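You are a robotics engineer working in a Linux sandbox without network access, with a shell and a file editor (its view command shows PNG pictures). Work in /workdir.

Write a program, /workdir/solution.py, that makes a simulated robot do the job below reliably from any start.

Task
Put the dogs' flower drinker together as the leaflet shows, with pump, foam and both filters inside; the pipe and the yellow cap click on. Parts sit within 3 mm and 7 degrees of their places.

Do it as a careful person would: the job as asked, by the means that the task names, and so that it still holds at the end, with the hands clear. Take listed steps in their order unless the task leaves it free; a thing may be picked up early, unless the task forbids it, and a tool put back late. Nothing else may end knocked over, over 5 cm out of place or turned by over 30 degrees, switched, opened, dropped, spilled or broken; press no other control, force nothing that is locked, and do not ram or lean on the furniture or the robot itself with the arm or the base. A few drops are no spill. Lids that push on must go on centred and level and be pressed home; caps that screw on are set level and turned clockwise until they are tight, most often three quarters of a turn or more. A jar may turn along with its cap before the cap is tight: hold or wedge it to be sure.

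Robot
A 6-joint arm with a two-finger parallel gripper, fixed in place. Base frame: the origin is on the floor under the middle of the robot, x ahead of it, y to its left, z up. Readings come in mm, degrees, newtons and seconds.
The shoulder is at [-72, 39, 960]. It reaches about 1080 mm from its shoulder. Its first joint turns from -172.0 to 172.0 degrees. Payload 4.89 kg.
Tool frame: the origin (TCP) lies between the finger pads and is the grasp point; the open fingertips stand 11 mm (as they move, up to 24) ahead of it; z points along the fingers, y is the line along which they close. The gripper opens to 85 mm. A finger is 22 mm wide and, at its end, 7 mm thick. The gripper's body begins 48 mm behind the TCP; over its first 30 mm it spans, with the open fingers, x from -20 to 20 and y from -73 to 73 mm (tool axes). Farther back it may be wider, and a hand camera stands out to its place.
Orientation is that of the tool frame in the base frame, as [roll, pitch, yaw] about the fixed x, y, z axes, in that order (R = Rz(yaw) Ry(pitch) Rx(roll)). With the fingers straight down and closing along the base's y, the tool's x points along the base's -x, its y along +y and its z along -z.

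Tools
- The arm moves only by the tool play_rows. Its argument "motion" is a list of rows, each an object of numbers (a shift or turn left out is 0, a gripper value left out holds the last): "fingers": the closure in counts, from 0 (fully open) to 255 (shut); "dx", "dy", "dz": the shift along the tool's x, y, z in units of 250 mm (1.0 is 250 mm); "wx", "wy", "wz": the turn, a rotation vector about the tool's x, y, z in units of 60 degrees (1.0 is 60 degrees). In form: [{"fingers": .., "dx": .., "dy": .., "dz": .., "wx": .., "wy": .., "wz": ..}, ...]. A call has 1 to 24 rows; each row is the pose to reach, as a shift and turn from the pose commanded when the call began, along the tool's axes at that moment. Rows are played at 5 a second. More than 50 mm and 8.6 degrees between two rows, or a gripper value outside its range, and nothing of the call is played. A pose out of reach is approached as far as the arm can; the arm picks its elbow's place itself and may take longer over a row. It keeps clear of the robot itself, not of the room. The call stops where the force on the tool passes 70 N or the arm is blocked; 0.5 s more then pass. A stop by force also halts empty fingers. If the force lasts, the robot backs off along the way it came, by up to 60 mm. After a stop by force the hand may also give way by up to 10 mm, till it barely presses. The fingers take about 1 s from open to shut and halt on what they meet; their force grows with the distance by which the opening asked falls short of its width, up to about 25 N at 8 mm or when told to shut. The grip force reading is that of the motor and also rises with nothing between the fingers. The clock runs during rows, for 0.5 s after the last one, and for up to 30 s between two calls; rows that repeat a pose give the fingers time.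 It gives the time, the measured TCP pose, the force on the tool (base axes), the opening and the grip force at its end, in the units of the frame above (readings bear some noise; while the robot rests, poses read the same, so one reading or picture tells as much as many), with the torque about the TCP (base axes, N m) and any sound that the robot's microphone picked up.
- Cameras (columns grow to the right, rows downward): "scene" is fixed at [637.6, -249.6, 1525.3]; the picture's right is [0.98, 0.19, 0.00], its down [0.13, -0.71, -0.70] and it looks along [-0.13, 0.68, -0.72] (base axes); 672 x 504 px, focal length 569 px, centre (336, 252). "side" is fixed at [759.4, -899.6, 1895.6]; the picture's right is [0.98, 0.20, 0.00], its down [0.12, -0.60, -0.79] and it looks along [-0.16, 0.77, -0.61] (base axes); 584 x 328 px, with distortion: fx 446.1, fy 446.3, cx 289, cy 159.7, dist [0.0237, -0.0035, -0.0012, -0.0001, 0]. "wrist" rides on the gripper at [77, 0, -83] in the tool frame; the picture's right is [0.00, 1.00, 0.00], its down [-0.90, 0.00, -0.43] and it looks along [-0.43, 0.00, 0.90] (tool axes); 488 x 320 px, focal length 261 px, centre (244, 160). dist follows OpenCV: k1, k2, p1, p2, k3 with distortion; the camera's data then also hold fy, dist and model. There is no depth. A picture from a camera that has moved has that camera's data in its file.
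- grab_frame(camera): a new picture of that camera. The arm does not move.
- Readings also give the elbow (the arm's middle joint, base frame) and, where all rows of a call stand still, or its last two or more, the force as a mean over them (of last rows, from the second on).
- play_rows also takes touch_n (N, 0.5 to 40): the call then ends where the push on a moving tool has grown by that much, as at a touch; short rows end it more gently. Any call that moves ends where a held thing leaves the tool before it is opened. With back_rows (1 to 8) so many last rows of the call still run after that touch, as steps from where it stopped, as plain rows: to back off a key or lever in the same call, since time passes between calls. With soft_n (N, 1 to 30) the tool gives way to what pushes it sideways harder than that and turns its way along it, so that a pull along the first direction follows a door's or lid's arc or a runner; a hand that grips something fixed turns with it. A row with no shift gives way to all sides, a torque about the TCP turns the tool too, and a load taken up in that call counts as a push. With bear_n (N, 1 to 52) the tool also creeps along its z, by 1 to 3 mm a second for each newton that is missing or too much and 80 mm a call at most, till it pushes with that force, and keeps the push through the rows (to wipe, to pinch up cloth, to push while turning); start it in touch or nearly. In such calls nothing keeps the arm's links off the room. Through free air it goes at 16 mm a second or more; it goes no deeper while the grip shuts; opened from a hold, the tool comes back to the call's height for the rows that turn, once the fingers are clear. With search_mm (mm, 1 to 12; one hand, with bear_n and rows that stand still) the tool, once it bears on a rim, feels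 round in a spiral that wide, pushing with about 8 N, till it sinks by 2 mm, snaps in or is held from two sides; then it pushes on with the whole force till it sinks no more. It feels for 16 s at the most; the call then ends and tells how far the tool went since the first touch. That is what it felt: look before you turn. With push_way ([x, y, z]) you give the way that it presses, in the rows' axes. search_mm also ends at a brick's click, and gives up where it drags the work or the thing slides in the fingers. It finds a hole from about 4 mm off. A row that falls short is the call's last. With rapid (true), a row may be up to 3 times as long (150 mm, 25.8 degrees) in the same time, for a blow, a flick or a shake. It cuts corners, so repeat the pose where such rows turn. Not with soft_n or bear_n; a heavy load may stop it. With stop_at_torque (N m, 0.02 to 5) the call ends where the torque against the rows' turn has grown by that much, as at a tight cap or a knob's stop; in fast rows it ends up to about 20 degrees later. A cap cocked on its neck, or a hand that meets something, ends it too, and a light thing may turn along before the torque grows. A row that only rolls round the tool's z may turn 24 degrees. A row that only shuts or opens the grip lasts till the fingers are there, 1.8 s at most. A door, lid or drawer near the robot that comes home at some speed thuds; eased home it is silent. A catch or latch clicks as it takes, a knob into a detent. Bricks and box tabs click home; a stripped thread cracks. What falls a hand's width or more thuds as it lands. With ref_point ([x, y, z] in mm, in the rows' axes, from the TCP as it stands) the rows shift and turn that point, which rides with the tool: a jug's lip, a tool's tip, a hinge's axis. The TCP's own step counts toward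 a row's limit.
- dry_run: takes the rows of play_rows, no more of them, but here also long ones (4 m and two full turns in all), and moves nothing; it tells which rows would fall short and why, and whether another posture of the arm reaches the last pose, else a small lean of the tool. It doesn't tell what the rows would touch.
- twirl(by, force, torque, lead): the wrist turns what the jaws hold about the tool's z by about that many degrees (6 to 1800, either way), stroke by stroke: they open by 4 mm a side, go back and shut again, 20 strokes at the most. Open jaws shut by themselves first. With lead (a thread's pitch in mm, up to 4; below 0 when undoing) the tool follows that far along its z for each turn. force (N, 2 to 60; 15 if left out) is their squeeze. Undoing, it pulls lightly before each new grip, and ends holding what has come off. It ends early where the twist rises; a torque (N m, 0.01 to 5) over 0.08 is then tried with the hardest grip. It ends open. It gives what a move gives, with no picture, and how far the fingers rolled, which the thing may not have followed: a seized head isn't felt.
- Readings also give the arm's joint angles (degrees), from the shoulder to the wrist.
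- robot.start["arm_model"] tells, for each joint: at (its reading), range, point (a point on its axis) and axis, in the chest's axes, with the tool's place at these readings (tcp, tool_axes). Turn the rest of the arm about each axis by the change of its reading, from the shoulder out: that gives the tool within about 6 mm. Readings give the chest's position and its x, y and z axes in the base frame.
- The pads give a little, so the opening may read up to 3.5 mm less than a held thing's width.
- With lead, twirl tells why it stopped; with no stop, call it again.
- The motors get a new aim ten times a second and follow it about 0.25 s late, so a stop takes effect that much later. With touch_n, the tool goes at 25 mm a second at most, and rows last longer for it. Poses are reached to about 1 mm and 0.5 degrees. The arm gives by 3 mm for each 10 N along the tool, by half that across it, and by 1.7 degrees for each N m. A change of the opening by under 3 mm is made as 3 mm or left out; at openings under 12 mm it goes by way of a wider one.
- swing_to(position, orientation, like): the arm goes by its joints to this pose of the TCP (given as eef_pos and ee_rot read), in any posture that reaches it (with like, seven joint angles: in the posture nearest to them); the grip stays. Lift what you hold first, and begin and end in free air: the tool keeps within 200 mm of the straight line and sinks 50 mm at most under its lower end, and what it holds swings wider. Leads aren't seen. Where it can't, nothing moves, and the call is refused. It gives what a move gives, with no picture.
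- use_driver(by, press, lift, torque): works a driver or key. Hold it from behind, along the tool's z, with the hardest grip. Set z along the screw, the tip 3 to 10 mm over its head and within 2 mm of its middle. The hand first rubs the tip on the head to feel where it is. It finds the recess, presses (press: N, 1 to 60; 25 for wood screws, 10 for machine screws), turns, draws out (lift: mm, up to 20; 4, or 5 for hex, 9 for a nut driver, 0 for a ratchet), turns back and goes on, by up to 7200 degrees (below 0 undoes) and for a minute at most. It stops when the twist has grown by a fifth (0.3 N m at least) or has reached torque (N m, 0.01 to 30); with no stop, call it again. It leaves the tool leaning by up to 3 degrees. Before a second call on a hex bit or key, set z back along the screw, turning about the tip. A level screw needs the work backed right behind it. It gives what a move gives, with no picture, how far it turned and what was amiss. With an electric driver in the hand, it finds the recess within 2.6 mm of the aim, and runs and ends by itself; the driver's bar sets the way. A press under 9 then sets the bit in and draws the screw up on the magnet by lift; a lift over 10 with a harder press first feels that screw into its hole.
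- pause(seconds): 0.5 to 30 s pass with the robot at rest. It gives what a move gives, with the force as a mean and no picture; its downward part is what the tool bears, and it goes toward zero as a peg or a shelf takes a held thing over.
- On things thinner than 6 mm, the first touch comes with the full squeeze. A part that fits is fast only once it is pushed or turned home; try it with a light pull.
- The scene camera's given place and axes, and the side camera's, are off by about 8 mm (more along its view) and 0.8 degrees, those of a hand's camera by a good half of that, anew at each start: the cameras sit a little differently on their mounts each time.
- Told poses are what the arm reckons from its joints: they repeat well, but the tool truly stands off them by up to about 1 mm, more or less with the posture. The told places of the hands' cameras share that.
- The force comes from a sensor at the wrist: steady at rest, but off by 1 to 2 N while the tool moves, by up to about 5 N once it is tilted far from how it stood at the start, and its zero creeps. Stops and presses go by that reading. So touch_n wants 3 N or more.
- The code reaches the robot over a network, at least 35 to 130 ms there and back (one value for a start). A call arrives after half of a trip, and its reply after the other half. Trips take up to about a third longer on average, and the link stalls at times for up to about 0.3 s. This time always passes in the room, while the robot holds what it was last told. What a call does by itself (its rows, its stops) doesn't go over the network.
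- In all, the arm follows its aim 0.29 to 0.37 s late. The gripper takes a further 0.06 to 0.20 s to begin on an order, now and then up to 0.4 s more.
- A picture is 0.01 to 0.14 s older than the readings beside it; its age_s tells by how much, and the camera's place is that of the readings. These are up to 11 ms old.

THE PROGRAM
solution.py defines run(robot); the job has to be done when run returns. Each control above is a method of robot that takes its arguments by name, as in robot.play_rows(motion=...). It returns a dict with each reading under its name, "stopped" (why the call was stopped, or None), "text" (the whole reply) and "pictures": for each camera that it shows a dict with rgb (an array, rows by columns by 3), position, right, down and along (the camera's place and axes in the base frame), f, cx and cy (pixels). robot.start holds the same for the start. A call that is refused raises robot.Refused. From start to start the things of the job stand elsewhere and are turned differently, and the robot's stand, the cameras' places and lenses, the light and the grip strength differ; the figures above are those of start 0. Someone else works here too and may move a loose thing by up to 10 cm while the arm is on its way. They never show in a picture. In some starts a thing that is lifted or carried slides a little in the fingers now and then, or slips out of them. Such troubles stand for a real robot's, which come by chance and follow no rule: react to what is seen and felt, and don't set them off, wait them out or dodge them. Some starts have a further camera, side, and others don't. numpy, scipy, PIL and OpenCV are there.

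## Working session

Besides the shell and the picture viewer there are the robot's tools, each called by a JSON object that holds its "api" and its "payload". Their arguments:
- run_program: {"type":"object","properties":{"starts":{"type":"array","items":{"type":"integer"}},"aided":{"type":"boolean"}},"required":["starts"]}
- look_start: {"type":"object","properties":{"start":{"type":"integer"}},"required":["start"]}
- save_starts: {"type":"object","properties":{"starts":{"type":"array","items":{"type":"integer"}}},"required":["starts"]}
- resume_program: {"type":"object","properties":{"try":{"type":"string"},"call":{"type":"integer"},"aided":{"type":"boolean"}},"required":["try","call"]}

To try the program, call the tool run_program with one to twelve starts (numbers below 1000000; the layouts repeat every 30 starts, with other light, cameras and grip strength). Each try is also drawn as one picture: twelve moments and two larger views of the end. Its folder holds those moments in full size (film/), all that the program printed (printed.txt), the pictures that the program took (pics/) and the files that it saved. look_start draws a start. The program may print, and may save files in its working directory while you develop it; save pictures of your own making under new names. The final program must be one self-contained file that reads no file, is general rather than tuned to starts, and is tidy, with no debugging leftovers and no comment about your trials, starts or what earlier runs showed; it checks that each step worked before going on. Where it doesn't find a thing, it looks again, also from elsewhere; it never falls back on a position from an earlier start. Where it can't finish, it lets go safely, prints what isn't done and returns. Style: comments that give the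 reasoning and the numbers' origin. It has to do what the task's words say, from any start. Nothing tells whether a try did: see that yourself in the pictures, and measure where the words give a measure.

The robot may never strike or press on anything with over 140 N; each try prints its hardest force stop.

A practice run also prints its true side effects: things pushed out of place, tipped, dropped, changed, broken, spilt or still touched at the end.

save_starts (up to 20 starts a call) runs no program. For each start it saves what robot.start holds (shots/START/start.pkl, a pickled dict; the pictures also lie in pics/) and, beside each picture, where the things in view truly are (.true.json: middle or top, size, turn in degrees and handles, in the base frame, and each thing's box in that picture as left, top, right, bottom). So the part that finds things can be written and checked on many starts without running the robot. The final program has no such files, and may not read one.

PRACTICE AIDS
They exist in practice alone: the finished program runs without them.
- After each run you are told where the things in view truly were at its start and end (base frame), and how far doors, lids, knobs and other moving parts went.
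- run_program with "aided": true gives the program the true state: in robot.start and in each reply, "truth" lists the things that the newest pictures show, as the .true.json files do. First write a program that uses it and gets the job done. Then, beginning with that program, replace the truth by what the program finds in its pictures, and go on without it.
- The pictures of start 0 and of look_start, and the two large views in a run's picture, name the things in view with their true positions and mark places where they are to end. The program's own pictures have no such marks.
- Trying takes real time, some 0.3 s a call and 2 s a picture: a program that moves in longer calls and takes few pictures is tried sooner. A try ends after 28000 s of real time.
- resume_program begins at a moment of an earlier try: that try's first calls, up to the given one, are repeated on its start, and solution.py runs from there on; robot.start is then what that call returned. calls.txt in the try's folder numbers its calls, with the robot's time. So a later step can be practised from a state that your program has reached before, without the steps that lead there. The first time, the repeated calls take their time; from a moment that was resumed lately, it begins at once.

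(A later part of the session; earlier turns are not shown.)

{"api": "run_program", "payload": {"starts": [36,223,51,52,53,54,55,56], "aided": true}}

```text
start 36: the program ran to its end; ended at 416 s after 219 calls; force stops 0; side effects: none; picture: runs/033_start36/film.png
truly, at the start (base frame, mm): drinker basin middle [613.0, 483.0, 771.0], turned -37.0 degrees; drinker pump middle [285.0, 622.0, 764.0], turned 67.0 degrees; filter foam middle [358.0, 540.0, 759.0], turned 50.0 degrees; filter pan middle [457.0, 680.0, 760.0], turned 122.0 degrees; charcoal filter middle [641.0, 270.0, 751.0], turned -80.0 degrees; charcoal filter middle [705.0, 219.0, 751.0], turned -53.0 degrees; drinking deck middle [858.0, 307.0, 755.0], turned -53.0 degrees; daisy ring middle [744.0, 143.0, 751.0], turned -115.0 degrees; riser pipe middle [416.0, 569.0, 753.0], turned 126.0 degrees; spout cap middle [743.0, 304.0, 752.0], turned -123.0 degrees; drinker parts tray middle [799.0, 261.0, 746.0], turned -53.0 degrees
truly, at the end (base frame, mm): drinker basin middle [613.0, 483.0, 771.0], turned -37.0 degrees; drinker pump middle [606.0, 488.0, 768.0], turned -36.0 degrees; filter foam middle [567.0, 517.0, 763.0], turned -37.0 degrees; filter pan middle [613.0, 484.0, 810.0], turned 143.0 degrees; charcoal filter middle [654.0, 454.0, 806.0], turned 143.0 degrees; charcoal filter middle [573.0, 513.0, 806.0], turned -37.0 degrees; drinking deck middle [613.0, 484.0, 825.0], turned -37.0 degrees; daisy ring middle [613.0, 484.0, 843.0], turned -81.0 degrees; riser pipe middle [613.0, 483.0, 818.0], turned -151.0 degrees; spout cap middle [613.0, 483.0, 859.0], turned -103.0 degrees; drinker leaflet middle [847.0, 648.0, 873.0], turned -43.0 degrees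; drinker parts tray middle [414.0, 654.0, 748.0], turned -45.0 degrees; drinker parts tray middle [799.0, 261.0, 746.0], turned -53.0 degrees
[71] Trying again: the pipe does not lie in the fingers as it should.
[219] The drinker is put together.
[219] cpu 53 calls 219

start 223: the program ran to its end; ended at 437 s after 218 calls; force stops 0; side effects: none; picture: runs/033_start223/film.png
truly, at the start (base frame, mm): drinker basin middle [713.0, 460.0, 771.0], turned 36.0 degrees; drinker pump middle [355.0, 634.0, 764.0], turned -9.0 degrees; filter foam middle [441.0, 512.0, 759.0], turned -23.0 degrees; filter pan middle [498.0, 720.0, 760.0], turned 21.0 degrees; charcoal filter middle [857.0, 117.0, 751.0], turned -56.0 degrees; charcoal filter middle [786.0, 221.0, 751.0], turned -81.0 degrees; drinking deck middle [924.0, 318.0, 755.0], turned -43.0 degrees; daisy ring middle [896.0, 179.0, 751.0], turned -43.0 degrees; riser pipe middle [616.0, 623.0, 753.0], turned -155.0 degrees; spout cap middle [824.0, 278.0, 752.0], turned 10.0 degrees
truly, at the end (base frame, mm): drinker basin middle [713.0, 460.0, 771.0], turned 36.0 degrees; drinker pump middle [706.0, 456.0, 768.0], turned 37.0 degrees; filter foam middle [666.0, 427.0, 763.0], turned 36.0 degrees; filter pan middle [713.0, 461.0, 810.0], turned 36.0 degrees; charcoal filter middle [673.0, 431.0, 806.0], turned 36.0 degrees; charcoal filter middle [754.0, 491.0, 806.0], turned -144.0 degrees; drinking deck middle [712.0, 461.0, 825.0], turned 36.0 degrees; daisy ring middle [713.0, 460.0, 843.0], turned -58.0 degrees; riser pipe middle [713.0, 461.0, 818.0], turned -133.0 degrees; spout cap middle [713.0, 461.0, 859.0], turned 22.0 degrees; drinker parts tray middle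 [873.0, 264.0, 746.0], turned -43.0 degrees; drinker leaflet middle [896.0, 698.0, 873.0], turned -50.0 degrees; drinker parts tray middle [479.0, 663.0, 748.0], turned -52.0 degrees
[109] Trying again: a move was stopped in row 12: the held thing left the tool; the commanded pose is now the measured one.
[218] The drinker is put together.
[218] cpu 60 calls 218

start 51: the program ran to its end; ended at 483 s after 230 calls; force stops 0; side effects: none; picture: runs/033_start51/film.png
truly, at the start (base frame, mm): drinker basin middle [694.0, 401.0, 771.0], turned 71.0 degrees; drinker pump middle [361.0, 447.0, 764.0], turned -135.0 degrees; filter foam middle [314.0, 525.0, 759.0], turned -76.0 degrees; filter pan middle [443.0, 624.0, 760.0], turned -48.0 degrees; charcoal filter middle [829.0, 144.0, 751.0], turned -141.0 degrees; charcoal filter middle [755.0, 124.0, 751.0], turned 3.0 degrees; drinking deck middle [946.0, 144.0, 755.0], turned -63.0 degrees; daisy ring middle [791.0, 18.0, 751.0], turned 33.0 degrees; riser pipe middle [437.0, 476.0, 753.0], turned -171.0 degrees; spout cap middle [858.0, 84.0, 752.0], turned 27.0 degrees
truly, at the end (base frame, mm): drinker basin middle [694.0, 401.0, 771.0], turned 71.0 degrees; drinker pump middle [693.0, 394.0, 768.0], turned 71.0 degrees; filter foam middle [676.0, 347.0, 763.0], turned -109.0 degrees; filter pan middle [695.0, 401.0, 810.0], turned -109.0 degrees; charcoal filter middle [712.0, 448.0, 806.0], turned -109.0 degrees; charcoal filter middle [679.0, 354.0, 806.0], turned 71.0 degrees; drinking deck middle [695.0, 401.0, 825.0], turned -107.0 degrees; daisy ring middle [695.0, 401.0, 843.0], turned 116.0 degrees; riser pipe middle [695.0, 401.0, 818.0], turned 5.0 degrees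; spout cap middle [695.0, 401.0, 859.0], turned 45.0 degrees; drinker leaflet middle [854.0, 582.0, 873.0], turned -48.0 degrees; drinker parts tray middle [879.0, 110.0, 746.0], turned -63.0 degrees; drinker parts tray middle [399.0, 584.0, 748.0], turned -48.0 degrees
[49] Trying again: a move was stopped in row 5: the held thing left the tool; the commanded pose is now the measured one.
[184] Trying again: the fingers got no good hold of the daisy.
[230] The drinker is put together.
[230] cpu 86 calls 230

start 52: the program ran to its end; ended at 422 s after 220 calls; force stops 0; side effects: none; picture: runs/033_start52/film.png
truly, at the start (base frame, mm): drinker basin middle [710.0, 500.0, 771.0], turned 140.0 degrees; drinker pump middle [356.0, 642.0, 764.0], turned 166.0 degrees; filter foam middle [429.0, 551.0, 759.0], turned -166.0 degrees; filter pan middle [527.0, 697.0, 760.0], turned -45.0 degrees; charcoal filter middle [786.0, 256.0, 751.0], turned -58.0 degrees; charcoal filter middle [845.0, 290.0, 751.0], turned 56.0 degrees; drinking deck middle [985.0, 267.0, 755.0], turned -58.0 degrees; daisy ring middle [866.0, 212.0, 751.0], turned 34.0 degrees; riser pipe middle [645.0, 636.0, 753.0], turned 40.0 degrees; spout cap middle [867.0, 139.0, 752.0], turned 4.0 degrees
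truly, at the end (base frame, mm): drinker basin middle [710.0, 500.0, 771.0], turned 140.0 degrees; drinker pump middle [716.0, 494.0, 768.0], turned 140.0 degrees; filter foam middle [755.0, 463.0, 763.0], turned 140.0 degrees; filter pan middle [710.0, 500.0, 810.0], turned -40.0 degrees; charcoal filter middle [672.0, 532.0, 806.0], turned -40.0 degrees; charcoal filter middle [748.0, 468.0, 806.0], turned -40.0 degrees; drinking deck middle [710.0, 500.0, 825.0], turned -40.0 degrees; daisy ring middle [710.0, 500.0, 843.0], turned 50.0 degrees; riser pipe middle [710.0, 500.0, 818.0], turned -166.0 degrees; spout cap middle [710.0, 500.0, 859.0], turned 28.0 degrees; drinker leaflet middle [828.0, 725.0, 873.0], turned -48.0 degrees; drinker parts tray middle [484.0, 654.0, 748.0], turned -45.0 degrees; drinker parts tray middle [921.0, 228.0, 746.0], turned -58.0 degrees
[220] The drinker is put together.
[220] cpu 55 calls 220

start 53: the program ran to its end; ended at 383 s after 206 calls; force stops 0; side effects: none; picture: runs/033_start53/film.png
truly, at the start (base frame, mm): drinker basin middle [682.0, 312.0, 771.0], turned 105.0 degrees; drinker pump middle [387.0, 523.0, 764.0], turned 149.0 degrees; filter foam middle [457.0, 455.0, 759.0], turned 21.0 degrees; filter pan middle [527.0, 555.0, 760.0], turned -45.0 degrees; charcoal filter middle [735.0, 115.0, 751.0], turned 28.0 degrees; charcoal filter middle [815.0, 43.0, 751.0], turned 19.0 degrees; drinking deck middle [963.0, 127.0, 755.0], turned -62.0 degrees; daisy ring middle [891.0, 4.0, 751.0], turned -62.0 degrees; riser pipe middle [384.0, 428.0, 753.0], turned -55.0 degrees; spout cap middle [787.0, 125.0, 752.0], turned 171.0 degrees
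truly, at the end (base frame, mm): drinker basin middle [682.0, 312.0, 771.0], turned 105.0 degrees; drinker pump middle [684.0, 304.0, 768.0], turned 105.0 degrees; filter foam middle [697.0, 255.0, 763.0], turned 106.0 degrees; filter pan middle [682.0, 312.0, 810.0], turned -75.0 degrees; charcoal filter middle [669.0, 360.0, 806.0], turned 105.0 degrees; charcoal filter middle [696.0, 263.0, 806.0], turned 106.0 degrees; drinking deck middle [682.0, 312.0, 825.0], turned -74.0 degrees; daisy ring middle [682.0, 312.0, 843.0], turned -30.0 degrees; riser pipe middle [682.0, 312.0, 818.0], turned -124.0 degrees; spout cap middle [682.0, 312.0, 859.0], turned -173.0 degrees; drinker leaflet middle [905.0, 529.0, 873.0], turned -48.0 degrees; drinker parts tray middle [484.0, 513.0, 748.0], turned -45.0 degrees; drinker parts tray middle [896.0, 92.0, 746.0], turned -62.0 degrees
[206] The drinker is put together.
[206] cpu 39 calls 206

start 54: the program ran to its end; ended at 402 s after 212 calls; force stops 0; side effects: none; picture: runs/033_start54/film.png
truly, at the start (base frame, mm): drinker basin middle [734.0, 502.0, 771.0], turned -108.0 degrees; drinker pump middle [345.0, 625.0, 764.0], turned 13.0 degrees; filter foam middle [460.0, 562.0, 759.0], turned -43.0 degrees; filter pan middle [515.0, 693.0, 760.0], turned -41.0 degrees; charcoal filter middle [778.0, 260.0, 751.0], turned 37.0 degrees; charcoal filter middle [878.0, 253.0, 751.0], turned 40.0 degrees; drinking deck middle [982.0, 291.0, 755.0], turned -50.0 degrees; daisy ring middle [816.0, 191.0, 751.0], turned -173.0 degrees; riser pipe middle [504.0, 493.0, 753.0], turned -121.0 degrees; spout cap middle [863.0, 122.0, 752.0], turned 64.0 degrees
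truly, at the end (base frame, mm): drinker basin middle [734.0, 502.0, 771.0], turned -108.0 degrees; drinker pump middle [737.0, 510.0, 768.0], turned -108.0 degrees; filter foam middle [752.0, 557.0, 763.0], turned -108.0 degrees; filter pan middle [734.0, 503.0, 810.0], turned -108.0 degrees; charcoal filter middle [719.0, 455.0, 806.0], turned 72.0 degrees; charcoal filter middle [750.0, 549.0, 806.0], turned 72.0 degrees; drinking deck middle [734.0, 502.0, 825.0], turned -108.0 degrees; daisy ring middle [735.0, 502.0, 843.0], turned -153.0 degrees; riser pipe middle [735.0, 502.0, 818.0], turned -116.0 degrees; spout cap middle [735.0, 502.0, 859.0], turned 101.0 degrees; drinker leaflet middle [924.0, 657.0, 873.0], turned -45.0 degrees; drinker parts tray middle [476.0, 648.0, 748.0], turned -41.0 degrees; drinker parts tray middle [925.0, 242.0, 746.0], turned -50.0 degrees
[212] The drinker is put together.
[212] cpu 46 calls 212

start 55: the program ran to its end; ended at 403 s after 208 calls; force stops 0; side effects: none; picture: runs/033_start55/film.png
truly, at the start (base frame, mm): drinker basin middle [649.0, 509.0, 771.0], turned -41.0 degrees; drinker pump middle [404.0, 549.0, 764.0], turned -75.0 degrees; filter foam middle [334.0, 628.0, 759.0], turned 77.0 degrees; filter pan middle [421.0, 780.0, 760.0], turned 41.0 degrees; charcoal filter middle [847.0, 202.0, 751.0], turned -23.0 degrees; charcoal filter middle [740.0, 210.0, 751.0], turned -122.0 degrees; drinking deck middle [897.0, 329.0, 755.0], turned -50.0 degrees; daisy ring middle [794.0, 266.0, 751.0], turned 33.0 degrees; riser pipe middle [450.0, 583.0, 756.0], turned 132.0 degrees; spout cap middle [784.0, 396.0, 752.0], turned -21.0 degrees
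truly, at the end (base frame, mm): drinker basin middle [649.0, 509.0, 771.0], turned -41.0 degrees; drinker pump middle [643.0, 515.0, 768.0], turned -40.0 degrees; filter foam middle [605.0, 547.0, 763.0], turned -41.0 degrees; filter pan middle [649.0, 510.0, 810.0], turned -41.0 degrees; charcoal filter middle [686.0, 477.0, 806.0], turned -40.0 degrees; charcoal filter middle [611.0, 543.0, 806.0], turned 139.0 degrees; drinking deck middle [649.0, 510.0, 825.0], turned -41.0 degrees; daisy ring middle [649.0, 510.0, 843.0], turned 48.0 degrees; riser pipe middle [649.0, 510.0, 818.0], turned -146.0 degrees; spout cap middle [649.0, 510.0, 859.0], turned 69.0 degrees; drinker leaflet middle [834.0, 753.0, 873.0], turned -50.0 degrees; drinker parts tray middle [430.0, 703.0, 748.0], turned -47.0 degrees; drinker parts tray middle [840.0, 281.0, 746.0], turned -50.0 degrees
[208] The drinker is put together.
[208] cpu 44 calls 208

start 56: the program ran to its end; ended at 475 s after 243 calls; force stops 0; side effects: none; picture: runs/033_start56/film.png
truly, at the start (base frame, mm): drinker basin middle [729.0, 443.0, 771.0], turned 2.0 degrees; drinker pump middle [383.0, 586.0, 764.0], turned 33.0 degrees; filter foam middle [475.0, 509.0, 759.0], turned -119.0 degrees; filter pan middle [524.0, 673.0, 760.0], turned 145.0 degrees; charcoal filter middle [779.0, 222.0, 751.0], turned 12.0 degrees; charcoal filter middle [716.0, 170.0, 751.0], turned 69.0 degrees; drinking deck middle [927.0, 237.0, 755.0], turned -46.0 degrees; daisy ring middle [894.0, 100.0, 751.0], turned -46.0 degrees; riser pipe middle [509.0, 475.0, 753.0], turned -144.0 degrees; spout cap middle [837.0, 181.0, 752.0], turned 172.0 degrees
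truly, at the end (base frame, mm): drinker basin middle [729.0, 443.0, 771.0], turned 2.0 degrees; drinker pump middle [721.0, 443.0, 768.0], turned 2.0 degrees; filter foam middle [671.0, 441.0, 763.0], turned -178.0 degrees; filter pan middle [729.0, 444.0, 810.0], turned -178.0 degrees; charcoal filter middle [679.0, 442.0, 806.0], turned 2.0 degrees; charcoal filter middle [779.0, 446.0, 806.0], turned 3.0 degrees; drinking deck middle [729.0, 444.0, 825.0], turned 2.0 degrees; daisy ring middle [729.0, 444.0, 843.0], turned -42.0 degrees; riser pipe middle [729.0, 443.0, 818.0], turned 105.0 degrees; spout cap middle [729.0, 443.0, 859.0], turned -176.0 degrees; drinker leaflet middle [855.0, 669.0, 873.0], turned -51.0 degrees; drinker parts tray middle [873.0, 185.0, 746.0], turned -46.0 degrees; drinker parts tray middle [485.0, 605.0, 748.0], turned -50.0 degrees
[110] Trying again: a move was stopped in row 6: the held thing left the tool; the commanded pose is now the measured one.
[243] The drinker is put together.
[243] cpu 64 calls 243
```

```bash
cd /workdir; export OMP_NUM_THREADS=1; python3 dev/judge.py 033; cat dev/judge.py; grep -n "held slid pipe\|!!" runs/033_start36/debug.txt
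```

```text
033_start223 8 foam 1.0/0/0 pump 0.9/1/0 pipe 1.0/0/0 pan 1.0/0/0 filter 1.5/0/0 deck 1.4/0/0 ring 0.0/4/0 cap 1.0/0/0
033_start36 8 foam 0.7/0/0 pump 0.6/1/0 pipe 0.0/0/0 pan 1.0/0/0 filter 0.2/0/0 deck 1.0/0/0 ring 1.0/1/0 cap 0.0/0/0
033_start51 8 foam 1.0/0/0 pump 1.7/0/0 pipe 1.0/0/0 pan 1.0/0/0 filter 1.4/0/0 deck 1.0/2/0 ring 1.0/0/0 cap 1.0/0/0
033_start52 8 foam 0.8/0/0 pump 0.9/0/0 pipe 0.0/0/0 pan 0.0/0/0 filter 0.5/0/0 deck 0.0/0/0 ring 0.0/0/0 cap 0.0/0/0
033_start53 8 foam 1.3/1/0 pump 0.3/0/0 pipe 0.0/0/0 pan 0.0/0/0 filter 1.1/1/0 deck 0.0/1/0 ring 0.0/0/0 cap 0.0/0/0
033_start54 8 foam 0.2/0/0 pump 0.7/0/0 pipe 1.0/0/0 pan 1.0/0/0 filter 0.9/0/0 deck 0.0/0/0 ring 1.0/0/0 cap 1.0/0/0
033_start55 8 foam 0.5/0/0 pump 0.8/1/0 pipe 1.0/0/0 pan 1.0/0/0 filter 1.1/0/0 deck 1.0/0/0 ring 1.0/1/0 cap 1.0/0/0
033_start56 8 foam 0.3/0/0 pump 0.3/0/0 pipe 0.0/0/0 pan 1.0/0/0 filter 1.3/1/0 deck 1.0/0/0 ring 1.0/1/0 cap 0.0/0/0
"""judge from logs: python3 dev/judge.py 032"""
import sys,glob,pickle,numpy as np
def wrap(a,p): return (a+p/2)%p-p/2
def judge(tr):
    b=[t for t in tr if t['name']=='drinker basin'][0]; y=np.radians(b['yaw']); R=np.array([[np.cos(y),np.sin(y),0],[-np.sin(y),np.cos(y),0],[0,0,1]])
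    W={'drinker pump':((-8,768),360),'filter foam':((-57.7,763),180),'filter pan':((0,810),180),'charcoal filter':((50.2,806),180),'drinking deck':((0,825),180),'daisy ring':((0,843),45),'riser pipe':((0,818),0),'spout cap':((0,859),0)}
    out=[]
    for t in tr:
        if t['name'] in W:
            (x,z),per=W[t['name']]; p=R@(np.array(t['centre'])-(*b['centre'][:2],0))
            if 'charcoal' in t['name']: x*=np.sign(p[0])
            out.append((t['name'].split()[-1],np.linalg.norm(p-(x,0,z)),abs(wrap(t['yaw']-b['yaw'],per)) if per else 0,t.get('tilt',0)))
    return out
if __name__=='__main__':
  for f in sorted(glob.glob('runs/%s_*/log.pkl'%sys.argv[1])):
    L=pickle.load(open(f,'rb')); seen={}
    for n,k,r in L:
        if n=='grab_frame' and any(t['name']=='drinker basin' for t in r.get('truth') or []):
            for j,o in enumerate(judge(r['truth'])):
                if o[1]<15: seen[o[0]]=o
    print(f.split('/')[1],len(seen),' '.join('%s %.1f/%d/%d'%o for o in seen.values()))
43:[71] held slid pipe m0.19 s0.44 c0.44 v0.82 at [614.2 484.3 861.8] err [-10.8  -7.7   2.8] tilt 34/0 [-0.1  1.2  0.  -0.1 -0.   0. ] firm 0.44
44:[71] !! Trying again: the pipe does not lie in the fingers as it should.
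48:[88] held slid pipe m0.83 s0.95 c1.27 v0.65 at [613.8 483.9 860.1] err [-0.2 -0.1  1.1] tilt 2/0 [ 0.9  0.1  0.4 -0.1 -0.   0.1] firm 0.95
106:[219] !! The drinker is put together.
107:[219] !! cpu 53 calls 219
```

{"api": "run_program", "payload": {"starts": [57,58,59,60,61,62,63,64,65,66,67,68], "aided": true}}

```text
start 57: the program ran to its end; ended at 443 s after 214 calls; force stops 0; side effects: none; picture: runs/034_start57/film.png
truly, at the start (base frame, mm): drinker basin middle [559.0, 257.0, 771.0], turned -115.0 degrees; drinker pump middle [265.0, 470.0, 764.0], turned 54.0 degrees; filter foam middle [338.0, 429.0, 759.0], turned -129.0 degrees; filter pan middle [387.0, 539.0, 760.0], turned -40.0 degrees; charcoal filter middle [683.0, 129.0, 751.0], turned 19.0 degrees; charcoal filter middle [687.0, 41.0, 751.0], turned -49.0 degrees; drinking deck middle [833.0, 140.0, 755.0], turned -49.0 degrees; daisy ring middle [793.0, 4.0, 751.0], turned -49.0 degrees; riser pipe middle [388.0, 374.0, 753.0], turned 51.0 degrees; spout cap middle [748.0, 73.0, 752.0], turned 126.0 degrees; drinker parts tray middle [777.0, 90.0, 746.0], turned -49.0 degrees
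truly, at the end (base frame, mm): drinker basin middle [559.0, 257.0, 771.0], turned -115.0 degrees; drinker pump middle [562.0, 264.0, 768.0], turned -114.0 degrees; filter foam middle [583.0, 309.0, 763.0], turned -115.0 degrees; filter pan middle [559.0, 257.0, 810.0], turned -115.0 degrees; charcoal filter middle [538.0, 212.0, 806.0], turned 66.0 degrees; charcoal filter middle [579.0, 302.0, 806.0], turned 65.0 degrees; drinking deck middle [559.0, 257.0, 825.0], turned -114.0 degrees; daisy ring middle [559.0, 257.0, 843.0], turned -25.0 degrees; riser pipe middle [558.0, 257.0, 818.0], turned 177.0 degrees; spout cap middle [558.0, 257.0, 859.0], turned 146.0 degrees; drinker parts tray middle [777.0, 90.0, 746.0], turned -49.0 degrees; drinker leaflet middle [798.0, 504.0, 873.0], turned -54.0 degrees; drinker parts tray middle [349.0, 493.0, 748.0], turned -40.0 degrees
[148] Trying again: the deck has moved.
[214] The drinker is put together.
[214] cpu 66 calls 214

start 58: the program ran to its end; ended at 560 s after 281 calls; force stops 0; side effects: none; picture: runs/034_start58/film.png
truly, at the start (base frame, mm): drinker basin middle [746.0, 381.0, 771.0], turned 38.0 degrees; drinker pump middle [364.0, 565.0, 764.0], turned 31.0 degrees; filter foam middle [450.0, 530.0, 759.0], turned -54.0 degrees; filter pan middle [513.0, 626.0, 760.0], turned -45.0 degrees; charcoal filter middle [749.0, 186.0, 751.0], turned -46.0 degrees; charcoal filter middle [816.0, 158.0, 751.0], turned 115.0 degrees; drinking deck middle [941.0, 239.0, 755.0], turned -46.0 degrees; daisy ring middle [907.0, 102.0, 751.0], turned -46.0 degrees; riser pipe middle [624.0, 508.0, 749.0], turned -135.0 degrees; spout cap middle [805.0, 281.0, 752.0], turned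 42.0 degrees; drinker parts tray middle [470.0, 583.0, 748.0], turned -45.0 degrees; teal t-shirt middle [274.0, 835.0, 786.0], its own corners (two of the hem, then the upper outer ends) [[313.0, 734.0, 742.0], [304.0, 770.0, 741.0], [371.0, 794.0, 770.0], [360.0, 784.0, 744.0]], the middle of its top edge [248.0, 891.0, 819.0], 13% lying open
truly, at the end (base frame, mm): drinker basin middle [746.0, 381.0, 771.0], turned 38.0 degrees; drinker pump middle [741.0, 376.0, 768.0], turned 38.0 degrees; filter foam middle [701.0, 345.0, 763.0], turned -142.0 degrees; filter pan middle [746.0, 381.0, 810.0], turned -142.0 degrees; charcoal filter middle [786.0, 411.0, 806.0], turned 38.0 degrees; charcoal filter middle [707.0, 351.0, 806.0], turned -142.0 degrees; drinking deck middle [747.0, 381.0, 825.0], turned 38.0 degrees; daisy ring middle [746.0, 381.0, 843.0], turned -52.0 degrees; riser pipe middle [747.0, 381.0, 818.0], turned -147.0 degrees; spout cap middle [747.0, 381.0, 859.0], turned 136.0 degrees; drinker leaflet middle [946.0, 566.0, 873.0], turned -46.0 degrees; drinker parts tray middle [887.0, 187.0, 746.0], turned -46.0 degrees; drinker parts tray middle [470.0, 583.0, 748.0], turned -45.0 degrees
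[64] Trying again: the fingers met something at the pipe.
[73] Trying again: the fingers met something at the pipe.
[82] Trying again: the fingers met something at the pipe.
[91] Trying again: the fingers met something at the pipe.
[100] Trying again: the fingers met something at the pipe.
[109] Trying again: the fingers met something at the pipe.
[118] Trying again: the fingers met something at the pipe.
[127] Trying again: the fingers met something at the pipe.
[136] Trying again: the fingers met something at the pipe.
[281] The drinker is put together.
[281] cpu 56 calls 281

start 59: the program ran to its end; ended at 419 s after 207 calls; force stops 0; side effects: none; picture: runs/034_start59/film.png
truly, at the start (base frame, mm): drinker basin middle [537.0, 261.0, 771.0], turned 151.0 degrees; drinker pump middle [254.0, 470.0, 764.0], turned 101.0 degrees; filter foam middle [303.0, 373.0, 759.0], turned 144.0 degrees; filter pan middle [386.0, 534.0, 760.0], turned 158.0 degrees; charcoal filter middle [653.0, 123.0, 751.0], turned 37.0 degrees; charcoal filter middle [690.0, 74.0, 751.0], turned -50.0 degrees; drinking deck middle [818.0, 127.0, 755.0], turned -49.0 degrees; daisy ring middle [736.0, -53.0, 751.0], turned 14.0 degrees; riser pipe middle [392.0, 378.0, 753.0], turned -23.0 degrees; spout cap middle [743.0, 51.0, 752.0], turned 140.0 degrees; drinker parts tray middle [368.0, 476.0, 748.0], turned -41.0 degrees
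truly, at the end (base frame, mm): drinker basin middle [537.0, 261.0, 771.0], turned 151.0 degrees; drinker pump middle [544.0, 258.0, 768.0], turned 152.0 degrees; filter foam middle [587.0, 233.0, 763.0], turned -29.0 degrees; filter pan middle [538.0, 261.0, 810.0], turned 152.0 degrees; charcoal filter middle [493.0, 285.0, 806.0], turned -28.0 degrees; charcoal filter middle [582.0, 238.0, 806.0], turned -28.0 degrees; drinking deck middle [538.0, 261.0, 825.0], turned -28.0 degrees; daisy ring middle [538.0, 261.0, 843.0], turned 62.0 degrees; riser pipe middle [537.0, 261.0, 818.0], turned -108.0 degrees; spout cap middle [537.0, 261.0, 859.0], turned 162.0 degrees; drinker parts tray middle [762.0, 78.0, 746.0], turned -49.0 degrees; drinker parts tray middle [368.0, 476.0, 748.0], turned -41.0 degrees; drinker leaflet middle [786.0, 520.0, 873.0], turned -44.0 degrees
[207] The drinker is put together.
[207] cpu 47 calls 207

start 60: the program ran to its end; ended at 431 s after 239 calls; force stops 0; side effects: none; picture: runs/034_start60/film.png
truly, at the start (base frame, mm): drinker basin middle [589.0, 459.0, 771.0], turned 49.0 degrees; drinker pump middle [213.0, 604.0, 764.0], turned -78.0 degrees; filter foam middle [410.0, 597.0, 759.0], turned 98.0 degrees; filter pan middle [335.0, 728.0, 760.0], turned 51.0 degrees; charcoal filter middle [668.0, 311.0, 751.0], turned -145.0 degrees; charcoal filter middle [671.0, 217.0, 751.0], turned -52.0 degrees; drinking deck middle [822.0, 307.0, 755.0], turned -52.0 degrees; daisy ring middle [745.0, 192.0, 751.0], turned -146.0 degrees; riser pipe middle [478.0, 673.0, 755.0], turned -46.0 degrees; spout cap middle [708.0, 139.0, 752.0], turned -75.0 degrees; drinker parts tray middle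 [328.0, 652.0, 748.0], turned -44.0 degrees
truly, at the end (base frame, mm): drinker basin middle [589.0, 459.0, 771.0], turned 49.0 degrees; drinker pump middle [584.0, 453.0, 768.0], turned 49.0 degrees; filter foam middle [551.0, 415.0, 763.0], turned 49.0 degrees; filter pan middle [589.0, 459.0, 810.0], turned 49.0 degrees; charcoal filter middle [557.0, 421.0, 806.0], turned -131.0 degrees; charcoal filter middle [622.0, 496.0, 806.0], turned 50.0 degrees; drinking deck middle [589.0, 458.0, 825.0], turned 49.0 degrees; daisy ring middle [589.0, 459.0, 843.0], turned -176.0 degrees; riser pipe middle [589.0, 459.0, 818.0], turned 101.0 degrees; spout cap middle [589.0, 459.0, 859.0], turned -45.0 degrees; drinker leaflet middle [678.0, 719.0, 873.0], turned -44.0 degrees; drinker parts tray middle [763.0, 261.0, 746.0], turned -52.0 degrees; drinker parts tray middle [328.0, 652.0, 748.0], turned -44.0 degrees
[81] Trying again: a move was stopped in row 5: the held thing left the tool; the commanded pose is now the measured one.
[191] Trying again: the fingers got no good hold of the daisy.
[239] The drinker is put together.
[239] cpu 53 calls 239

start 61: the program ran to its end; ended at 433 s after 219 calls; force stops 0; side effects: none; picture: runs/034_start61/film.png
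truly, at the start (base frame, mm): drinker basin middle [647.0, 409.0, 771.0], turned -95.0 degrees; drinker pump middle [294.0, 528.0, 764.0], turned 51.0 degrees; filter foam middle [354.0, 522.0, 759.0], turned -35.0 degrees; filter pan middle [406.0, 662.0, 760.0], turned -98.0 degrees; charcoal filter middle [709.0, 225.0, 751.0], turned 144.0 degrees; charcoal filter middle [774.0, 171.0, 751.0], turned -169.0 degrees; drinking deck middle [876.0, 239.0, 755.0], turned -46.0 degrees; daisy ring middle [841.0, 102.0, 751.0], turned -46.0 degrees; riser pipe middle [452.0, 490.0, 753.0], turned 46.0 degrees; spout cap middle [723.0, 119.0, 752.0], turned -109.0 degrees; drinker parts tray middle [394.0, 605.0, 748.0], turned -35.0 degrees
truly, at the end (base frame, mm): drinker basin middle [647.0, 409.0, 771.0], turned -95.0 degrees; drinker pump middle [647.0, 417.0, 768.0], turned -95.0 degrees; filter foam middle [652.0, 466.0, 763.0], turned -95.0 degrees; filter pan middle [647.0, 409.0, 810.0], turned -95.0 degrees; charcoal filter middle [643.0, 359.0, 806.0], turned -94.0 degrees; charcoal filter middle [652.0, 458.0, 806.0], turned -94.0 degrees; drinking deck middle [647.0, 408.0, 825.0], turned -95.0 degrees; daisy ring middle [647.0, 408.0, 843.0], turned -50.0 degrees; riser pipe middle [647.0, 409.0, 818.0], turned -163.0 degrees; spout cap middle [647.0, 409.0, 859.0], turned -73.0 degrees; drinker leaflet middle [831.0, 600.0, 873.0], turned -41.0 degrees; drinker parts tray middle [821.0, 187.0, 746.0], turned -46.0 degrees; drinker parts tray middle [394.0, 605.0, 748.0], turned -35.0 degrees
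[152] Trying again: a move was stopped in row 3: the held thing left the tool; the commanded pose is now the measured one.
[219] The drinker is put together.
[219] cpu 62 calls 219

start 62: the program ran to its end; ended at 455 s after 233 calls; force stops 0; side effects: none; picture: runs/034_start62/film.png
truly, at the start (base frame, mm): drinker basin middle [629.0, 411.0, 771.0], turned -60.0 degrees; drinker pump middle [319.0, 566.0, 764.0], turned 135.0 degrees; filter foam middle [379.0, 507.0, 759.0], turned 33.0 degrees; filter pan middle [471.0, 662.0, 760.0], turned -42.0 degrees; charcoal filter middle [724.0, 253.0, 751.0], turned -24.0 degrees; charcoal filter middle [757.0, 178.0, 751.0], turned 50.0 degrees; drinking deck middle [893.0, 262.0, 755.0], turned -48.0 degrees; daisy ring middle [854.0, 126.0, 751.0], turned -48.0 degrees; riser pipe middle [442.0, 469.0, 753.0], turned -151.0 degrees; spout cap middle [677.0, 205.0, 752.0], turned -166.0 degrees; drinker parts tray middle [430.0, 618.0, 748.0], turned -42.0 degrees
truly, at the end (base frame, mm): drinker basin middle [629.0, 411.0, 771.0], turned -60.0 degrees; drinker pump middle [626.0, 418.0, 768.0], turned -60.0 degrees; filter foam middle [602.0, 461.0, 763.0], turned 120.0 degrees; filter pan middle [630.0, 412.0, 810.0], turned -60.0 degrees; charcoal filter middle [605.0, 454.0, 806.0], turned 120.0 degrees; charcoal filter middle [655.0, 368.0, 806.0], turned 120.0 degrees; drinking deck middle [630.0, 412.0, 825.0], turned -60.0 degrees; daisy ring middle [631.0, 411.0, 843.0], turned -16.0 degrees; riser pipe middle [630.0, 411.0, 818.0], turned -126.0 degrees; spout cap middle [630.0, 411.0, 859.0], turned -157.0 degrees; drinker leaflet middle [811.0, 714.0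, 873.0], turned -34.0 degrees; drinker parts tray middle [837.0, 212.0, 746.0], turned -48.0 degrees; drinker parts tray middle [430.0, 618.0, 748.0], turned -42.0 degrees
[162] Trying again: a move was stopped in row 3: the held thing left the tool; the commanded pose is now the measured one.
[233] The drinker is put together.
[233] cpu 61 calls 233

start 63: the program ran to its end; ended at 445 s after 219 calls; force stops 0; side effects: none; picture: runs/034_start63/film.png
truly, at the start (base frame, mm): drinker basin middle [555.0, 416.0, 771.0], turned -138.0 degrees; drinker pump middle [248.0, 602.0, 764.0], turned -171.0 degrees; filter foam middle [312.0, 466.0, 759.0], turned -99.0 degrees; filter pan middle [385.0, 626.0, 760.0], turned -45.0 degrees; charcoal filter middle [712.0, 177.0, 751.0], turned -136.0 degrees; charcoal filter middle [628.0, 137.0, 751.0], turned 51.0 degrees; drinking deck middle [796.0, 240.0, 755.0], turned -53.0 degrees; daisy ring middle [745.0, 108.0, 751.0], turned -53.0 degrees; riser pipe middle [393.0, 455.0, 753.0], turned -129.0 degrees; spout cap middle [660.0, 241.0, 752.0], turned -16.0 degrees; drinker parts tray middle [343.0, 583.0, 748.0], turned -45.0 degrees; drinker leaflet middle [674.0, 685.0, 873.0], turned -45.0 degrees
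truly, at the end (base frame, mm): drinker basin middle [555.0, 416.0, 771.0], turned -138.0 degrees; drinker pump middle [561.0, 421.0, 768.0], turned -137.0 degrees; filter foam middle [597.0, 455.0, 763.0], turned -138.0 degrees; filter pan middle [555.0, 415.0, 810.0], turned -138.0 degrees; charcoal filter middle [518.0, 381.0, 806.0], turned -137.0 degrees; charcoal filter middle [592.0, 449.0, 806.0], turned 44.0 degrees; drinking deck middle [555.0, 414.0, 825.0], turned 42.0 degrees; daisy ring middle [555.0, 415.0, 843.0], turned -46.0 degrees; riser pipe middle [555.0, 415.0, 818.0], turned -115.0 degrees; spout cap middle [555.0, 415.0, 859.0], turned 7.0 degrees; drinker leaflet middle [674.0, 685.0, 873.0], turned -45.0 degrees; drinker parts tray middle [343.0, 583.0, 748.0], turned -45.0 degrees; drinker parts tray middle [736.0, 195.0, 746.0], turned -53.0 degrees
[219] The drinker is put together.
[219] cpu 61 calls 219

start 64: the program ran to its end; ended at 506 s after 245 calls; force stops 0; side effects: none; picture: runs/034_start64/film.png
truly, at the start (base frame, mm): drinker basin middle [731.0, 441.0, 771.0], turned -25.0 degrees; drinker pump middle [400.0, 567.0, 764.0], turned -45.0 degrees; filter foam middle [470.0, 513.0, 759.0], turned 47.0 degrees; filter pan middle [562.0, 661.0, 760.0], turned -45.0 degrees; charcoal filter middle [818.0, 265.0, 751.0], turned -142.0 degrees; charcoal filter middle [877.0, 178.0, 751.0], turned 128.0 degrees; drinking deck middle [969.0, 290.0, 755.0], turned -37.0 degrees; daisy ring middle [957.0, 149.0, 751.0], turned -37.0 degrees; riser pipe middle [514.0, 583.0, 753.0], turned 134.0 degrees; spout cap middle [859.0, 117.0, 752.0], turned 73.0 degrees; teal t-shirt middle [309.0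, 870.0, 786.0], its own corners (two of the hem, then the upper outer ends) [[349.0, 770.0, 742.0], [339.0, 806.0, 741.0], [406.0, 830.0, 770.0], [395.0, 820.0, 744.0]], the middle of its top edge [283.0, 927.0, 819.0], 13% lying open
truly, at the end (base frame, mm): drinker basin middle [732.0, 440.0, 771.0], turned -26.0 degrees; drinker pump middle [725.0, 443.0, 768.0], turned -26.0 degrees; filter foam middle [681.0, 465.0, 763.0], turned -26.0 degrees; filter pan middle [732.0, 440.0, 810.0], turned -26.0 degrees; charcoal filter middle [777.0, 417.0, 806.0], turned 154.0 degrees; charcoal filter middle [687.0, 461.0, 806.0], turned 154.0 degrees; drinking deck middle [732.0, 439.0, 825.0], turned -26.0 degrees; daisy ring middle [731.0, 440.0, 843.0], turned -26.0 degrees; riser pipe middle [732.0, 440.0, 818.0], turned -104.0 degrees; spout cap middle [732.0, 440.0, 859.0], turned 72.0 degrees; drinker leaflet middle [921.0, 674.0, 873.0], turned -38.0 degrees; drinker parts tray middle [924.0, 229.0, 746.0], turned -37.0 degrees; drinker parts tray middle [520.0, 619.0, 748.0], turned -45.0 degrees
[92] Trying again: a move was stopped in row 16: the held thing left the tool; the commanded pose is now the measured one.
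[245] The drinker is put together.
[245] cpu 66 calls 245

start 65: the program ran to its end; ended at 421 s after 215 calls; force stops 0; side effects: none; picture: runs/034_start65/film.png
truly, at the start (base frame, mm): drinker basin middle [552.0, 394.0, 771.0], turned 96.0 degrees; drinker pump middle [285.0, 604.0, 764.0], turned 38.0 degrees; filter foam middle [320.0, 558.0, 759.0], turned 117.0 degrees; filter pan middle [380.0, 689.0, 760.0], turned 150.0 degrees; charcoal filter middle [630.0, 230.0, 751.0], turned -73.0 degrees; charcoal filter middle [689.0, 181.0, 751.0], turned -175.0 degrees; drinking deck middle [797.0, 255.0, 755.0], turned -45.0 degrees; daisy ring middle [754.0, 121.0, 751.0], turned -114.0 degrees; riser pipe middle [376.0, 505.0, 753.0], turned 177.0 degrees; spout cap middle [677.0, 83.0, 752.0], turned 96.0 degrees; drinker parts tray middle [351.0, 612.0, 748.0], turned -48.0 degrees; teal t-shirt middle [132.0, 835.0, 786.0], its own corners (two of the hem, then the upper outer ends) [[172.0, 734.0, 742.0], [162.0, 770.0, 741.0], [229.0, 794.0, 770.0], [219.0, 784.0, 744.0]], the middle of its top edge [106.0, 891.0, 819.0], 13% lying open
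truly, at the end (base frame, mm): drinker basin middle [552.0, 394.0, 771.0], turned 96.0 degrees; drinker pump middle [553.0, 387.0, 768.0], turned 96.0 degrees; filter foam middle [558.0, 337.0, 763.0], turned 96.0 degrees; filter pan middle [553.0, 394.0, 810.0], turned 96.0 degrees; charcoal filter middle [547.0, 444.0, 806.0], turned -84.0 degrees; charcoal filter middle [557.0, 344.0, 806.0], turned -84.0 degrees; drinking deck middle [553.0, 394.0, 825.0], turned -84.0 degrees; daisy ring middle [553.0, 394.0, 843.0], turned -84.0 degrees; riser pipe middle [552.0, 395.0, 818.0], turned -126.0 degrees; spout cap middle [552.0, 395.0, 859.0], turned 99.0 degrees; drinker leaflet middle [783.0, 595.0, 873.0], turned -41.0 degrees; drinker parts tray middle [744.0, 201.0, 746.0], turned -45.0 degrees; drinker parts tray middle [351.0, 612.0, 748.0], turned -48.0 degrees
[147] Trying again: a move was stopped in row 6: the held thing left the tool; the commanded pose is now the measured one.
[215] The drinker is put together.
[215] cpu 61 calls 215

start 66: the program ran to its end; ended at 442 s after 218 calls; force stops 0; side effects: none; picture: runs/034_start66/film.png
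truly, at the start (base frame, mm): drinker basin middle [613.0, 483.0, 771.0], turned -37.0 degrees; drinker pump middle [285.0, 622.0, 764.0], turned 67.0 degrees; filter foam middle [358.0, 540.0, 759.0], turned 50.0 degrees; filter pan middle [457.0, 680.0, 760.0], turned 122.0 degrees; charcoal filter middle [641.0, 270.0, 751.0], turned -80.0 degrees; charcoal filter middle [705.0, 219.0, 751.0], turned -53.0 degrees; drinking deck middle [858.0, 307.0, 755.0], turned -53.0 degrees; daisy ring middle [744.0, 143.0, 751.0], turned -115.0 degrees; riser pipe middle [416.0, 569.0, 753.0], turned 126.0 degrees; spout cap middle [743.0, 304.0, 752.0], turned -123.0 degrees; drinker parts tray middle [414.0, 654.0, 748.0], turned -45.0 degrees; teal t-shirt middle [203.0, 905.0, 786.0], its own corners (two of the hem, then the upper outer ends) [[243.0, 805.0, 742.0], [233.0, 841.0, 741.0], [300.0, 865.0, 770.0], [289.0, 855.0, 744.0]], the middle of its top edge [177.0, 962.0, 819.0], 13% lying open
truly, at the end (base frame, mm): drinker basin middle [613.0, 483.0, 771.0], turned -37.0 degrees; drinker pump middle [607.0, 487.0, 768.0], turned -37.0 degrees; filter foam middle [567.0, 517.0, 763.0], turned -37.0 degrees; filter pan middle [613.0, 482.0, 810.0], turned 143.0 degrees; charcoal filter middle [652.0, 452.0, 806.0], turned 143.0 degrees; charcoal filter middle [573.0, 513.0, 806.0], turned -37.0 degrees; drinking deck middle [613.0, 481.0, 825.0], turned -38.0 degrees; daisy ring middle [613.0, 482.0, 843.0], turned -79.0 degrees; riser pipe middle [613.0, 482.0, 818.0], turned -159.0 degrees; spout cap middle [613.0, 482.0, 859.0], turned -111.0 degrees; drinker leaflet middle [847.0, 648.0, 873.0], turned -43.0 degrees; drinker parts tray middle [414.0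, 654.0, 748.0], turned -45.0 degrees; drinker parts tray middle [799.0, 261.0, 746.0], turned -53.0 degrees
[218] The drinker is put together.
[218] cpu 63 calls 218

start 67: the program ran to its end; ended at 456 s after 220 calls; force stops 0; side effects: none; picture: runs/034_start67/film.png
truly, at the start (base frame, mm): drinker basin middle [572.0, 409.0, 771.0], turned 17.0 degrees; drinker pump middle [245.0, 572.0, 764.0], turned -128.0 degrees; filter foam middle [313.0, 432.0, 759.0], turned -27.0 degrees; filter pan middle [385.0, 626.0, 760.0], turned -45.0 degrees; charcoal filter middle [649.0, 227.0, 751.0], turned 41.0 degrees; charcoal filter middle [642.0, 147.0, 751.0], turned -45.0 degrees; drinking deck middle [782.0, 254.0, 755.0], turned -45.0 degrees; daisy ring middle [750.0, 116.0, 751.0], turned -45.0 degrees; riser pipe middle [392.0, 492.0, 753.0], turned -10.0 degrees; spout cap middle [667.0, 91.0, 752.0], turned -136.0 degrees; drinker parts tray middle [729.0, 201.0, 746.0], turned -45.0 degrees
truly, at the end (base frame, mm): drinker basin middle [573.0, 410.0, 771.0], turned 17.0 degrees; drinker pump middle [565.0, 407.0, 768.0], turned 17.0 degrees; filter foam middle [517.0, 393.0, 763.0], turned 17.0 degrees; filter pan middle [573.0, 411.0, 810.0], turned 17.0 degrees; charcoal filter middle [620.0, 425.0, 806.0], turned 17.0 degrees; charcoal filter middle [525.0, 397.0, 806.0], turned 17.0 degrees; drinking deck middle [573.0, 411.0, 825.0], turned 17.0 degrees; daisy ring middle [573.0, 410.0, 843.0], turned -28.0 degrees; riser pipe middle [573.0, 410.0, 818.0], turned -141.0 degrees; spout cap middle [573.0, 410.0, 859.0], turned -105.0 degrees; drinker leaflet middle [703.0, 658.0, 873.0], turned -52.0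 degrees; drinker parts tray middle [729.0, 201.0, 746.0], turned -45.0 degrees; drinker parts tray middle [343.0, 583.0, 748.0], turned -45.0 degrees
[87] Trying again: a move was stopped in row 7: the held thing left the tool; the commanded pose is now the measured one.
[145] Trying again: the filter has slipped out.
[220] The drinker is put together.
[220] cpu 90 calls 220

start 68: the program ran to its end; ended at 359 s after 141 calls; force stops 0; side effects: none; picture: runs/034_start68/film.png
truly, at the start (base frame, mm): drinker basin middle [567.0, 489.0, 771.0], turned -170.0 degrees; drinker pump middle [295.0, 683.0, 764.0], turned 85.0 degrees; filter foam middle [315.0, 596.0, 759.0], turned 46.0 degrees; filter pan middle [410.0, 779.0, 760.0], turned 145.0 degrees; charcoal filter middle [703.0, 303.0, 751.0], turned 169.0 degrees; charcoal filter middle [663.0, 227.0, 751.0], turned 64.0 degrees; drinking deck middle [824.0, 350.0, 755.0], turned -43.0 degrees; daisy ring middle [786.0, 212.0, 751.0], turned -26.0 degrees; riser pipe middle [429.0, 584.0, 753.0], turned -141.0 degrees; spout cap middle [637.0, 333.0, 752.0], turned -131.0 degrees
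truly, at the end (base frame, mm): drinker basin middle [567.0, 489.0, 771.0], turned -170.0 degrees; drinker pump middle [574.0, 491.0, 768.0], turned -170.0 degrees; filter foam middle [624.0, 499.0, 763.0], turned 10.0 degrees; filter pan middle [410.0, 779.0, 760.0], turned 145.0 degrees; charcoal filter middle [703.0, 303.0, 751.0], turned 169.0 degrees; charcoal filter middle [663.0, 227.0, 751.0], turned 64.0 degrees; drinking deck middle [824.0, 350.0, 755.0], turned -43.0 degrees; daisy ring middle [786.0, 212.0, 751.0], turned -26.0 degrees; riser pipe middle [544.0, 443.0, 756.0], turned 112.0 degrees; spout cap middle [637.0, 333.0, 752.0], turned -131.0 degrees; drinker parts tray middle [772.0, 296.0, 746.0], turned -43.0 degrees; drinker parts tray middle [378.0, 708.0, 748.0], turned -34.0 degrees; drinker leaflet middle [799.0, 725.0, 873.0], turned -49.0 degrees
[109] Trying again: the pipe does not sit right.
[115] Trying again: no grasp works where it lies.
[117] Trying again: no grasp works where it lies.
[120] Trying again: no grasp works where it lies.
[123] Trying again: no grasp works where it lies.
[126] Trying again: no grasp works where it lies.
[129] Trying again: no grasp works where it lies.
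[132] Trying again: no grasp works where it lies.
[135] Trying again: no grasp works where it lies.
[138] Trying again: no grasp works where it lies.
[141] Trying again: no grasp works where it lies.
[141] Giving up: the pipe could not be fitted. Not fitted: pipe, pan, filter, filter, deck, daisy, cap.
[141] cpu 77 calls 141
```

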